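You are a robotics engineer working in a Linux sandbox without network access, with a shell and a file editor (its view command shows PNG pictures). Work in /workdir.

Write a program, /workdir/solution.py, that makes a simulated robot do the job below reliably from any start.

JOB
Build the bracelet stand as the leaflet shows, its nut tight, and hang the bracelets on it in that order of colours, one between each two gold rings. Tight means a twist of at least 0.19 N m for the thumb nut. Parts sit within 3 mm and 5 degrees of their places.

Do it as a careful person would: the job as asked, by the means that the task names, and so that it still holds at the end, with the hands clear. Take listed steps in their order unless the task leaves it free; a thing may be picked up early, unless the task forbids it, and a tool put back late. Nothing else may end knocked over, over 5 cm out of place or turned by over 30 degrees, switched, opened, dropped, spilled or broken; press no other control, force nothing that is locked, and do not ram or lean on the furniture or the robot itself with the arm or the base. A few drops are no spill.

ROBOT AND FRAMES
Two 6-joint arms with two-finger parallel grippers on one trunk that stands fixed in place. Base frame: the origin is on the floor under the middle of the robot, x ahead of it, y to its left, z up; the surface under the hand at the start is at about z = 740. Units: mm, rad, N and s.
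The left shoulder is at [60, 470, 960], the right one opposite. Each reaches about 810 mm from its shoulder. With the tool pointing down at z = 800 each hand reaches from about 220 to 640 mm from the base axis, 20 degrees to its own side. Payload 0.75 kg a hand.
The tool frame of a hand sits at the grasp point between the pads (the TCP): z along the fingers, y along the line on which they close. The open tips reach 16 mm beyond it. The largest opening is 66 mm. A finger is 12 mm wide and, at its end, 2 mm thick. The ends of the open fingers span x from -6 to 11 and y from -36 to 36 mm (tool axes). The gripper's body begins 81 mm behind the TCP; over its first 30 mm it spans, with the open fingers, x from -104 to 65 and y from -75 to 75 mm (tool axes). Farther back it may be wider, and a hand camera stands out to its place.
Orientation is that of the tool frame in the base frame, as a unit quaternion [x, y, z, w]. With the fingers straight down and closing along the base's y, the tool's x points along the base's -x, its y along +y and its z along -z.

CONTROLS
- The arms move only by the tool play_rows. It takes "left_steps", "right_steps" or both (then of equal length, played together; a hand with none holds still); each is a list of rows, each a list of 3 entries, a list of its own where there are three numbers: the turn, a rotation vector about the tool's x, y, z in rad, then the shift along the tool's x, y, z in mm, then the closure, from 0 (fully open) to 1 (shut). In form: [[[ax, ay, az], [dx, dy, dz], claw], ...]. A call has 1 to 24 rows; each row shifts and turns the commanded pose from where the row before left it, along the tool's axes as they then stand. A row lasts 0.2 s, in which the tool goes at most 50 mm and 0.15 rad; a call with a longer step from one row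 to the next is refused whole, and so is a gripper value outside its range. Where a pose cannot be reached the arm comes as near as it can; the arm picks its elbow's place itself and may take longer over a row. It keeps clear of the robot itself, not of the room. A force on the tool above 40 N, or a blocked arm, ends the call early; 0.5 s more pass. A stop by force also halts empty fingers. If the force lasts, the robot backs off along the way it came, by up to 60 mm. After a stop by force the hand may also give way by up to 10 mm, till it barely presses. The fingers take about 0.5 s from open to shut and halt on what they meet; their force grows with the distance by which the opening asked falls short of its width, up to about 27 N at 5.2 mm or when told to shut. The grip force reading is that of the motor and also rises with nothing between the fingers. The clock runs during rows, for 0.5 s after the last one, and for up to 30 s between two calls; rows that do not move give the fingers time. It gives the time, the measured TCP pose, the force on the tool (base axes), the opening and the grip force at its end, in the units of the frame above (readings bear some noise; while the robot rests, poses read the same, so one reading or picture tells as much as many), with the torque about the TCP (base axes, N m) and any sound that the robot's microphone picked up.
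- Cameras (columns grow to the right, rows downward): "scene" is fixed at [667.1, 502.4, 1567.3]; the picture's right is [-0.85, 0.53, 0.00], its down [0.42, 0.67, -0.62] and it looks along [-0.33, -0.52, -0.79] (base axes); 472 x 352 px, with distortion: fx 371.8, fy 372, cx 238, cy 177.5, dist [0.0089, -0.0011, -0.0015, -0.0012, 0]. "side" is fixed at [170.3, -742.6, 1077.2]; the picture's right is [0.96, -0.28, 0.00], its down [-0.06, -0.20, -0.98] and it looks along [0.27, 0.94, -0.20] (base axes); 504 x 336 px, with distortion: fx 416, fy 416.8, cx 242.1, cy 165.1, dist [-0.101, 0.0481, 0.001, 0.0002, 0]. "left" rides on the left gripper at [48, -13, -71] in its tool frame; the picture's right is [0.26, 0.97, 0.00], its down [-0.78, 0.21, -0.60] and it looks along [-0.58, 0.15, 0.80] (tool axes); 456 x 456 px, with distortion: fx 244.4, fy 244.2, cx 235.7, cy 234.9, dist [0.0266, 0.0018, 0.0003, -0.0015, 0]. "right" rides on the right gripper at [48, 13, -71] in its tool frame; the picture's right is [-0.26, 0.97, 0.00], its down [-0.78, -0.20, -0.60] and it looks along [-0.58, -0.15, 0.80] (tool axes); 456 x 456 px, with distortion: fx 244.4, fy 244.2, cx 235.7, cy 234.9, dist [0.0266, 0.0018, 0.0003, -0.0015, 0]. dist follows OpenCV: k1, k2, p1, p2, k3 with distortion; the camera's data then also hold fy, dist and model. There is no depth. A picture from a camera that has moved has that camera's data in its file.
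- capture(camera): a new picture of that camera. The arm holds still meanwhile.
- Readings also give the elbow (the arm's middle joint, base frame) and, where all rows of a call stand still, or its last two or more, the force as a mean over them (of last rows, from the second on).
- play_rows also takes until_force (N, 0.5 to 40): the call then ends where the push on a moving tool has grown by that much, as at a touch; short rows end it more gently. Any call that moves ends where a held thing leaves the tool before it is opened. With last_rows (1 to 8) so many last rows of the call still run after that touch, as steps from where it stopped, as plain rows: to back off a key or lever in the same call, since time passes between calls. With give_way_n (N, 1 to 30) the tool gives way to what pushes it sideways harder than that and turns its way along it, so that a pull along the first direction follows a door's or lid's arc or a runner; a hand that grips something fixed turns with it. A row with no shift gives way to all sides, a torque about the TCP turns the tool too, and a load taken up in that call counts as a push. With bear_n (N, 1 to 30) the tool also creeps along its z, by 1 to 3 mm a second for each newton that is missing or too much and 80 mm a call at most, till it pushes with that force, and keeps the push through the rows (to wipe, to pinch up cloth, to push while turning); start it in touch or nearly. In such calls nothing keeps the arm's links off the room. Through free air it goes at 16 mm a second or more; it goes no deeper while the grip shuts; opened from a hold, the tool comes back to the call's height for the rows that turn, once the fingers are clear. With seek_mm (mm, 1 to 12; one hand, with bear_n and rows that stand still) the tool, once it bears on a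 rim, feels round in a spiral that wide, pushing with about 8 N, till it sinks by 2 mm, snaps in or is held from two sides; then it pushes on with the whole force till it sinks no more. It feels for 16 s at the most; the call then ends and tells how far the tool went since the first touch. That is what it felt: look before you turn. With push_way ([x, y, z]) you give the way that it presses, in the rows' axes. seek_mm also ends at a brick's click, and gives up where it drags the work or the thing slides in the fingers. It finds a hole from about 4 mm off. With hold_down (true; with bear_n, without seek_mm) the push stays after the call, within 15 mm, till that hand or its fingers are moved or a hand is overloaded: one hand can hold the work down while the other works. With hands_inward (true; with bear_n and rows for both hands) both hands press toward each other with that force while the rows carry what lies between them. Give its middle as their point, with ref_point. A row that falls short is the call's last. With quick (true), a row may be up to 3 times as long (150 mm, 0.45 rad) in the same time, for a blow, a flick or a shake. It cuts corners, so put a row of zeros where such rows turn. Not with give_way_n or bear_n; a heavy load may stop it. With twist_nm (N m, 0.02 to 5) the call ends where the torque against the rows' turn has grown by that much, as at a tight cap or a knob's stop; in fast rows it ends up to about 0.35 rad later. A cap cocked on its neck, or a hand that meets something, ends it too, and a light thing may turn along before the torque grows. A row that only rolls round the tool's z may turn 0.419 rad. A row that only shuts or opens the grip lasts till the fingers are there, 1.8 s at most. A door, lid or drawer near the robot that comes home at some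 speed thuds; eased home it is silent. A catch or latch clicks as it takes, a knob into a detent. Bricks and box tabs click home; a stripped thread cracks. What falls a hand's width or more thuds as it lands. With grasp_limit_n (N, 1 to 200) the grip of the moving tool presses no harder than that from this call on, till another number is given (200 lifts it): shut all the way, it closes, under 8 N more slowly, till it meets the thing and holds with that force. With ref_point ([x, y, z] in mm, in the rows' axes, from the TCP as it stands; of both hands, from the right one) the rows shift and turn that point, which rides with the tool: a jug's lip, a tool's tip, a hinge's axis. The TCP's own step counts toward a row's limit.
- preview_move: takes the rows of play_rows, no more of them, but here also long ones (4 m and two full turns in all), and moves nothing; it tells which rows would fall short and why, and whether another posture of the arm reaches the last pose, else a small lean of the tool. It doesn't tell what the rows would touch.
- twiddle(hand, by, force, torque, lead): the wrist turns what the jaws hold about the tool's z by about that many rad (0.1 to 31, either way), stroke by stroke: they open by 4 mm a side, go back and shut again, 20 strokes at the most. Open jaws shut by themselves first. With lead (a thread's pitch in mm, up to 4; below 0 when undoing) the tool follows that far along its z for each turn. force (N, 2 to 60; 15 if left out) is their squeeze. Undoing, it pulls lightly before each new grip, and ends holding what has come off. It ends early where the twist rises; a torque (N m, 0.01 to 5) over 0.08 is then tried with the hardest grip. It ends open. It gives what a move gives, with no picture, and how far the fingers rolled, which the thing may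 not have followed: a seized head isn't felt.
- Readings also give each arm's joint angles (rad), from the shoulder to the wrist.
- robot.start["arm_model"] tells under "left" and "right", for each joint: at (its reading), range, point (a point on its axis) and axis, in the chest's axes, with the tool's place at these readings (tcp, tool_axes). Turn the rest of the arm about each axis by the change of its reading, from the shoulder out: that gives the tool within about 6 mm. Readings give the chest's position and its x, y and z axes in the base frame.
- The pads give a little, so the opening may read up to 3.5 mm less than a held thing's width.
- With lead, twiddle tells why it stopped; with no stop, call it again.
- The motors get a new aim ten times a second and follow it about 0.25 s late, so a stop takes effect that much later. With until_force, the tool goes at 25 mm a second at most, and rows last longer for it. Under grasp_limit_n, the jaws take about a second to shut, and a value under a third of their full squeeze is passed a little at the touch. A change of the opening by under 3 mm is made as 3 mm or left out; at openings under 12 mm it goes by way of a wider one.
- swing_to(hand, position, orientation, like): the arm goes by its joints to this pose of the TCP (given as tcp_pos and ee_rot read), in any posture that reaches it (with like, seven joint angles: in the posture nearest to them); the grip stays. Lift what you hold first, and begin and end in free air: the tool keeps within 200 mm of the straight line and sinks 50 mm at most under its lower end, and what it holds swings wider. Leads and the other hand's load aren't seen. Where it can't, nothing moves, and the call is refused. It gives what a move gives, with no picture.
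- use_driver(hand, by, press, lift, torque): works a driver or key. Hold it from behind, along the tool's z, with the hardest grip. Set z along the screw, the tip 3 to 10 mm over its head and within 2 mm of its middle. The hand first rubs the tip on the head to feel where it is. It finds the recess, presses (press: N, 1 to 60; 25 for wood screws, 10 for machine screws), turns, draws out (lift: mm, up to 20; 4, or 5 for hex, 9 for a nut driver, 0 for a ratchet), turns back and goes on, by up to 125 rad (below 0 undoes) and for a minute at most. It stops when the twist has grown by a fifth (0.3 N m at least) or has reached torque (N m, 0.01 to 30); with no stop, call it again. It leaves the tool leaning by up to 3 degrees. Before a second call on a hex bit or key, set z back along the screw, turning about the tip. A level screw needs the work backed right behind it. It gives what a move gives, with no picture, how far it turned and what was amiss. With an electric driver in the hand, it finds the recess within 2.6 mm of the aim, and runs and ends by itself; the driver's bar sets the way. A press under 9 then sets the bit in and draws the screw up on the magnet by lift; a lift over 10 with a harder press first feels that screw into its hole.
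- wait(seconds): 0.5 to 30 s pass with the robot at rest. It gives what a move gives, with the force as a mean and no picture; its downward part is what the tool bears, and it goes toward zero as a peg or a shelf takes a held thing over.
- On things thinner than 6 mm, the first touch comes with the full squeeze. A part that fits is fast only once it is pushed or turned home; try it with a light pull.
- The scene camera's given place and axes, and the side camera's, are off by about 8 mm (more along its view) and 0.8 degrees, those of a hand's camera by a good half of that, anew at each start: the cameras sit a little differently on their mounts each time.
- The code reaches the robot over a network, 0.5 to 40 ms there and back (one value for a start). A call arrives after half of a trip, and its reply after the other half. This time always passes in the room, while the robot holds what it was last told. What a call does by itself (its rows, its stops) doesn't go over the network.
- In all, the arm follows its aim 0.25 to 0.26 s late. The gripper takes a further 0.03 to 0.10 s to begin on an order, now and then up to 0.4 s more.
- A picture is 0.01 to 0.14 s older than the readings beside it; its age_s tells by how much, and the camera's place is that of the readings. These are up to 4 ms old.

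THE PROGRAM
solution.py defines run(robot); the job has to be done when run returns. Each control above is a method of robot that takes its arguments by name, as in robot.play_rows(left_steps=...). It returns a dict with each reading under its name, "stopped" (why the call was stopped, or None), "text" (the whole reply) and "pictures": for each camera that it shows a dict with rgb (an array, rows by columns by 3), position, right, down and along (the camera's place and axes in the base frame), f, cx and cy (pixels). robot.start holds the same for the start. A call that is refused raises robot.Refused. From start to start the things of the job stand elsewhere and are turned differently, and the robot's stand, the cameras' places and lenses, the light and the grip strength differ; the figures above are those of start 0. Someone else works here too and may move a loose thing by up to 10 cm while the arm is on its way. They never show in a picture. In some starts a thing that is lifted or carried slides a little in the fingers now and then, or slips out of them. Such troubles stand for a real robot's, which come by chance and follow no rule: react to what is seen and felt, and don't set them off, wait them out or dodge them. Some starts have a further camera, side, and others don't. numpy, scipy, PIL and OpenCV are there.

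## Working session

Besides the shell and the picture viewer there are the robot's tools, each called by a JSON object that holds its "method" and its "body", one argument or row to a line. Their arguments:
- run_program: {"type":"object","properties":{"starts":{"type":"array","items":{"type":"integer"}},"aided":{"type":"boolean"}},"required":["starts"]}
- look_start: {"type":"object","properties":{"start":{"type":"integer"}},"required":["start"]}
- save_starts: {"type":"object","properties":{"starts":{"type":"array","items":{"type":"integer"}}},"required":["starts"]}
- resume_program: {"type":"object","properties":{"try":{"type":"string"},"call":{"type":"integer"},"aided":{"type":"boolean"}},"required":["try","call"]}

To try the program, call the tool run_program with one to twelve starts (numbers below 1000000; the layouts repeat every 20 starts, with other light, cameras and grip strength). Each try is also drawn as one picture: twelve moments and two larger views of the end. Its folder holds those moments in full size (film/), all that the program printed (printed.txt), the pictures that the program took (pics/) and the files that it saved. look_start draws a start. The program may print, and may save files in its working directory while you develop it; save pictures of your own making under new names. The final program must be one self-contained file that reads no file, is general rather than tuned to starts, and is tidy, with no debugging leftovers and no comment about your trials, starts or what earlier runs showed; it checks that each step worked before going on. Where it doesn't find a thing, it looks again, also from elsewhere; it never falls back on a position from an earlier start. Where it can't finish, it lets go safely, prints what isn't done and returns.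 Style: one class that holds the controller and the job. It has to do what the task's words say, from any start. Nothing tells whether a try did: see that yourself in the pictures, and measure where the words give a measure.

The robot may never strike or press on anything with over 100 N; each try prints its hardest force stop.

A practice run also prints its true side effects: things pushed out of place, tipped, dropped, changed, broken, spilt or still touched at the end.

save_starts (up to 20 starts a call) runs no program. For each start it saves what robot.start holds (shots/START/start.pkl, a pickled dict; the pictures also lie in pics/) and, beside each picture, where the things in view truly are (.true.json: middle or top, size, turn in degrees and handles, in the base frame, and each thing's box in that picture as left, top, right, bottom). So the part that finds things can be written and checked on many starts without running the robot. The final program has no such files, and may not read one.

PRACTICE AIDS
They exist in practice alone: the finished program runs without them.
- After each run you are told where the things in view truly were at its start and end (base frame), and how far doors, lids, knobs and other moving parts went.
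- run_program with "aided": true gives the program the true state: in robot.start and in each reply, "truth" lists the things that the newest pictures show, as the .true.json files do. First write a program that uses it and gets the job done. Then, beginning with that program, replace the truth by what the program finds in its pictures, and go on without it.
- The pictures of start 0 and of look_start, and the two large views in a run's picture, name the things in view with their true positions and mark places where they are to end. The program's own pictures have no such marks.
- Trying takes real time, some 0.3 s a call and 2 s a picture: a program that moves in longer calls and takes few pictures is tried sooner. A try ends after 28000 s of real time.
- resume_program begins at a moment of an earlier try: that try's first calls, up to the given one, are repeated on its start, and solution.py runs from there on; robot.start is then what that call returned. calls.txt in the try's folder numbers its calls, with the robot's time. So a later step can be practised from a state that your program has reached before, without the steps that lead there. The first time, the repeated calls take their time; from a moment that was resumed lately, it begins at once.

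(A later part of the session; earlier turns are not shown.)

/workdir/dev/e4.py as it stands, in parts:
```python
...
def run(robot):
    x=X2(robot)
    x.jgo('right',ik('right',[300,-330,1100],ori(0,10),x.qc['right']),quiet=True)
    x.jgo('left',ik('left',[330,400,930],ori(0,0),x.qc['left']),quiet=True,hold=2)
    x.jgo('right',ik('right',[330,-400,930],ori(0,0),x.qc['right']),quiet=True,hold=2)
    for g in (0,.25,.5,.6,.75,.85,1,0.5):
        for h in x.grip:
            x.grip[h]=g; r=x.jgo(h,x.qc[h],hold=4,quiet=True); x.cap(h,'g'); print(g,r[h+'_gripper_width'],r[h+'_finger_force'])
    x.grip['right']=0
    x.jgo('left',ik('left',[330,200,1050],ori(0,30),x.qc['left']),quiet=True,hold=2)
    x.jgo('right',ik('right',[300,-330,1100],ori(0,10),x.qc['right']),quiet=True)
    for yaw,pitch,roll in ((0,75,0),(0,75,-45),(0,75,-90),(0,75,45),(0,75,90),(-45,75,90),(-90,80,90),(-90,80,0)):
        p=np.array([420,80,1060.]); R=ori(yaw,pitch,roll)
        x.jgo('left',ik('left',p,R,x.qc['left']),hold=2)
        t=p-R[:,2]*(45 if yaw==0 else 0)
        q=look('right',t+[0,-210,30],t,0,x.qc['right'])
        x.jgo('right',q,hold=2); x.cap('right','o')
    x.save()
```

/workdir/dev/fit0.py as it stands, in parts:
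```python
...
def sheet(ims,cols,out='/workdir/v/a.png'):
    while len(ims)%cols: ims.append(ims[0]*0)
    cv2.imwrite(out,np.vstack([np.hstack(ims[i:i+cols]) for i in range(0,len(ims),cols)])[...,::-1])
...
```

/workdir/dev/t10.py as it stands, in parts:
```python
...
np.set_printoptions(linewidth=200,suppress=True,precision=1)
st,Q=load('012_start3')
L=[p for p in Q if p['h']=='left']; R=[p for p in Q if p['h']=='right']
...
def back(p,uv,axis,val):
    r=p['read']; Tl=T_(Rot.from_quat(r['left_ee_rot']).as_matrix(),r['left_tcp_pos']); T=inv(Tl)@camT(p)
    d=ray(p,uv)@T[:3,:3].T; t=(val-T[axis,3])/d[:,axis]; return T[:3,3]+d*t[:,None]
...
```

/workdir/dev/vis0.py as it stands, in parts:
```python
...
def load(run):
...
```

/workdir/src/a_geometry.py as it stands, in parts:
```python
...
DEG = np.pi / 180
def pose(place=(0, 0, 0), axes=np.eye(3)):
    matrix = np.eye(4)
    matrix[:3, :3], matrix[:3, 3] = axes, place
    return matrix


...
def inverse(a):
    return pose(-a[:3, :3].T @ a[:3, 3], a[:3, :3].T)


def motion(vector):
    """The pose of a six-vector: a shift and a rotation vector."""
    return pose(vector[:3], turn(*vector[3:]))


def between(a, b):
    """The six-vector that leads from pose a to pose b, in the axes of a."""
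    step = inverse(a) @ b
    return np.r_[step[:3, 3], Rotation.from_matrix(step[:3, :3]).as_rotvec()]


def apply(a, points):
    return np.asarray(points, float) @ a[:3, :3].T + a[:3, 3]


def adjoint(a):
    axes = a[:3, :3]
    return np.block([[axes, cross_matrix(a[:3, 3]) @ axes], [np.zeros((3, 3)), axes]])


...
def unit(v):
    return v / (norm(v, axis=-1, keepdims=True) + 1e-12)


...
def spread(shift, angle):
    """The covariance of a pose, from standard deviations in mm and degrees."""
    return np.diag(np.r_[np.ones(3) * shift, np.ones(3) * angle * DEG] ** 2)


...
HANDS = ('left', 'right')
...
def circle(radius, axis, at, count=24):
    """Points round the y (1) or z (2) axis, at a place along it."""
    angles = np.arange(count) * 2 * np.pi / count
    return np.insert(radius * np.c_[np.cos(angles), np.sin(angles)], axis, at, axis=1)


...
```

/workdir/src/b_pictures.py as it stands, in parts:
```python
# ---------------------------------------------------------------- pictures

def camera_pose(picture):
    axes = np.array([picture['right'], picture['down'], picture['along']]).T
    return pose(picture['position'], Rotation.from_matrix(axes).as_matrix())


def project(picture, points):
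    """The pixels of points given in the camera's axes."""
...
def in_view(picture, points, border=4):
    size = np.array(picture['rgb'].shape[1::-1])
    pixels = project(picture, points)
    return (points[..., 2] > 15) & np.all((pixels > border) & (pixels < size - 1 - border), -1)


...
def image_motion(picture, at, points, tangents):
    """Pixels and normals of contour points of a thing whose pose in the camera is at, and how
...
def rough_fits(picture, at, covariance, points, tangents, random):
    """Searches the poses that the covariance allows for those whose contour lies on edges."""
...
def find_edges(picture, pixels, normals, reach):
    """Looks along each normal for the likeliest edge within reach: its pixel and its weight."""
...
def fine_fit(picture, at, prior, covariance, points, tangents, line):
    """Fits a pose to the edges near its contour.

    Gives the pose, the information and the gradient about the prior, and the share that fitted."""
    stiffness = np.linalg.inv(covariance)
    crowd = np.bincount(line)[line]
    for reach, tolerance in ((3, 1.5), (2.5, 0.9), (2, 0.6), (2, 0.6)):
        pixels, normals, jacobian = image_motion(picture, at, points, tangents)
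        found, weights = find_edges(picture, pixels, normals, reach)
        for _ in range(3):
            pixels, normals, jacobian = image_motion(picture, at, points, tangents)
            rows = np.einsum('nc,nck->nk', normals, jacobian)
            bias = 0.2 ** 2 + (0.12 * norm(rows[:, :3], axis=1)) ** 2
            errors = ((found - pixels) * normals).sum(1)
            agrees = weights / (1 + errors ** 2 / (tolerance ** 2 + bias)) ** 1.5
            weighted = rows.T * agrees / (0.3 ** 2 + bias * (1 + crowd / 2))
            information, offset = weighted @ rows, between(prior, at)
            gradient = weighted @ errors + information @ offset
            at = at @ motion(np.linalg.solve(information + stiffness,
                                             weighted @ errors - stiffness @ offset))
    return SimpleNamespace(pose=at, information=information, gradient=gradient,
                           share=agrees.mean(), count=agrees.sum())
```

```bash
cd /workdir/dev; cat ../src/a_geometry.py ../src/b_pictures.py > core.py; cat > f1.py <<'E'
from core import *
import pickle, vis0, fit0
from scipy.optimize import least_squares
np.set_printoptions(linewidth=200,suppress=True,precision=2)
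G=[]
def mount(s,h): return inverse(pose(s[h+'_tcp_pos'],Rotation.from_quat(s[h+'_ee_rot']).as_matrix()))@camera_pose(s['pictures'][h])
for n in range(20):
    s=pickle.load(open(f'../shots/{n}/start.pkl','rb'))
    for h in HANDS: G.append(dict(n=n,h=h,M0=mount(s,h),P=[dict(s['pictures'][h],open=s[h+'_gripper_width'])]))
st,Q=vis0.load('012_start3')
for h in HANDS: [g for g in G if g['n']==3 and g['h']==h][0]['P']+=[p for p in Q if p['h']==h and p['tag'].endswith('g') and p['open']>15]
for h in HANDS: print(np.mean([g['M0'] for g in G if g['h']==h],0)[:3].round(4).tolist(),np.std([g['M0'] for g in G if g['h']==h],0)[:3,3])
# xa xb y0 t  kx ky  bx by  ix iy
D=np.array([9,-1,0.2,1.4,21,23,-22,5.,19,5])
def edges(D,w):
    xa,xb,y0,t,kx,ky,bx,by,ix,iy=D
    E=np.array([[(xa,y0,16),(xb,y0,16)],[(xa,t,16),(kx,ky,-35)],[(xb,y0,16),(bx,by,-35)],[(xa,y0,16),(ix,iy,-35)]],float)+[0,w/2,0]
    return np.concatenate([E,E*[1,-1,1]])
def samp(p,at,D,ne=4):
    E=edges(D,p['open']); F=np.linspace(.1,.9,24); L=np.repeat(np.arange(8),24); F=np.tile(F,8)
    k=((L%4!=0)|(np.arange(len(L))%5==2))&(L%4<ne)
    P=E[L,0]+(E[L,1]-E[L,0])*F[:,None]; k&=in_view(p,apply(at,P))
    return L[k],F[k]
def pt(D,p,L,F):
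    E=edges(D,p['open']); return E[L,0]+(E[L,1]-E[L,0])*F[:,None],unit(E[L,1]-E[L,0])[:]
rng=np.random.default_rng(0); C=spread(4,.6)
def fitg(g,D,coarse,ne):
    p=g['P'][0]; at0=inverse(g['M0']); 
    Ad=adjoint(g['M0']); Ct=Ad@C@Ad.T
    at=g.get('at',at0); L,F=samp(p,at,D,3); P,t=pt(D,p,L,F)
    if coarse: at=rough_fits(p,at0,Ct,P,t,rng)
    f=fine_fit(p,at,at0,Ct,P,t,L); g['at']=f.pose; g['share']=f.share
for outer in range(5):
    for g in G: fitg(g,D,outer in(0,2,3),3)
    use=[g for g in G if g['share']>.45 or len(g['P'])>1]; print('used',len(use),np.sort([g['share'] for g in G]))
    for inner in range(3):
        H=np.eye(10)/25; b=np.zeros(10); keep=[]
        for g in use:
            Ad=adjoint(g['M0']); A=np.linalg.inv(Ad@C@Ad.T); a=-A@between(inverse(g['M0']),g['at']); X=np.zeros((6,10))
            for p in g['P']:
                L,F=samp(p,g['at'],D); P,t=pt(D,p,L,F); px,nr,J=image_motion(p,g['at'],P,t); m,w=find_edges(p,px,nr,5 if outer<2 else 2.5)
                r=((m-px)*nr).sum(1); w=w/(1+(r/(2 if outer<2 else .6))**2)/.6**2; J=np.einsum('nc,nck->nk',nr,J)
                Jd=np.array([((project(p,apply(g['at'],pt(D+np.eye(10)[k]*.01,p,L,F)[0]))-px)*nr).sum(1)/.01 for k in range(10)]).T
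                A=A+J.T@(J*w[:,None]); a=a+J.T@(w*r); X+=J.T@(Jd*w[:,None]); H+=Jd.T@(Jd*w[:,None]); b+=Jd.T@(w*r)
            H-=X.T@np.linalg.solve(A,X); b-=X.T@np.linalg.solve(A,a); keep.append((A,a,X))
        d=np.linalg.solve(H,b); D=D+d
        for g,(A,a,X) in zip(use,keep): g['at']=g['at']@motion(np.linalg.solve(A,a-X@d))
    print(D,np.sqrt(np.diag(np.linalg.inv(H))))
O=np.array([np.r_[inverse(g['at'])[:3,3]-g['M0'][:3,3],between(g['M0'],inverse(g['at']))[3:]/DEG] for g in use])
for h in HANDS:
    k=[g['h']==h for g in use]; print(h,O[k].mean(0),O[k].std(0))
ims=[]
for g in sorted(G,key=lambda g:g['share'])[:4]+[dict(G[6],P=[p]) for p in G[6]['P'][1:5]]:
    p=g['P'][0]; im=p['rgb'].copy(); L,F=samp(p,g['at'],D)
    for u in project(p,apply(g['at'],pt(D,p,L,F)[0])): cv2.circle(im,tuple(np.rint(u).astype(int)),1,(0,255,0),-1)
    ims.append(im)
fit0.sheet(ims,4)
pickle.dump(G[6]['at'],open('at3.pkl','wb'))
E
time python3 f1.py
```

```text
[[0.2567, -0.7758, -0.5765, 47.3733], [0.9665, 0.2058, 0.1533, -13.4313], [-0.0003, -0.5965, 0.8026, -70.6725]] [0.15 0.22 0.12]
[[-0.2561, -0.7759, -0.5766, 48.9437], [0.9666, -0.2053, -0.1532, 12.9619], [0.0005, -0.5966, 0.8026, -70.8279]] [0.82 0.26 0.59]
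used 12 [0.26 0.33 0.33 0.33 0.34 0.36 0.36 0.36 0.37 0.37 0.37 0.38 0.38 0.38 0.38 0.38 0.39 0.39 0.41 0.41 0.41 0.41 0.42 0.42 0.42 0.43 0.44 0.45 0.45 0.45 0.46 0.46 0.47 0.47 0.47 0.47 0.48 0.48 0.48
 0.51]
[ 11.83   0.89  -0.11  -0.99  20.76  25.38 -17.27   4.94  20.52   5.21] [0.82 0.82 0.03 0.09 0.76 0.23 0.78 0.05 0.78 0.07]
used 25 [0.11 0.28 0.3  0.32 0.33 0.33 0.34 0.35 0.35 0.36 0.37 0.38 0.42 0.43 0.44 0.55 0.55 0.56 0.8  0.82 0.82 0.82 0.85 0.86 0.86 0.87 0.87 0.87 0.88 0.88 0.9  0.9  0.9  0.9  0.9  0.91 0.91 0.91 0.92
 0.92]
[ 12.55   1.27  -0.05  -2.09  20.88  25.66 -16.94   4.93  20.55   5.43] [0.64 0.65 0.03 0.07 0.6  0.22 0.62 0.04 0.62 0.07]
used 40 [0.56 0.66 0.67 0.8  0.8  0.82 0.82 0.82 0.83 0.83 0.84 0.84 0.84 0.84 0.85 0.85 0.86 0.86 0.86 0.87 0.87 0.87 0.87 0.87 0.87 0.87 0.88 0.88 0.88 0.88 0.88 0.89 0.89 0.89 0.9  0.9  0.9  0.91 0.91
 0.92]
[ 10.75   0.02  -0.07  -0.39  20.02  24.53 -17.88   4.78  19.47   5.41] [0.56 0.56 0.04 0.09 0.52 0.24 0.54 0.05 0.54 0.08]
used 40 [0.6  0.67 0.69 0.83 0.83 0.84 0.84 0.86 0.87 0.87 0.88 0.88 0.88 0.88 0.89 0.89 0.89 0.89 0.89 0.9  0.9  0.9  0.91 0.91 0.91 0.91 0.91 0.91 0.91 0.91 0.91 0.91 0.92 0.93 0.93 0.93 0.93 0.93 0.94
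 0.94]
[  9.45  -0.66  -0.08   1.55  19.58  23.8  -18.46   4.72  18.91   5.57] [0.55 0.56 0.04 0.07 0.52 0.21 0.54 0.05 0.53 0.08]
used 40 [0.69 0.84 0.85 0.86 0.86 0.87 0.88 0.88 0.89 0.89 0.89 0.9  0.9  0.91 0.91 0.91 0.91 0.91 0.92 0.92 0.92 0.92 0.92 0.93 0.93 0.93 0.94 0.94 0.94 0.94 0.94 0.94 0.94 0.95 0.95 0.95 0.96 0.96 0.96
 0.97]
[  9.4   -0.67  -0.08   1.61  19.49  23.98 -18.82   4.88  18.77   5.8 ] [0.54 0.55 0.03 0.07 0.51 0.19 0.53 0.04 0.52 0.07]
left [ 1.41  0.99 -1.95 -0.05  0.11  0.09] [3.63 2.27 4.94 0.32 0.23 0.24]
right [-0.78 -0.75  0.12  0.01  0.05  0.06] [3.11 3.36 4.49 0.32 0.15 0.26]
real	0m7.313s
user	0m10.272s
sys	0m0.747s
```

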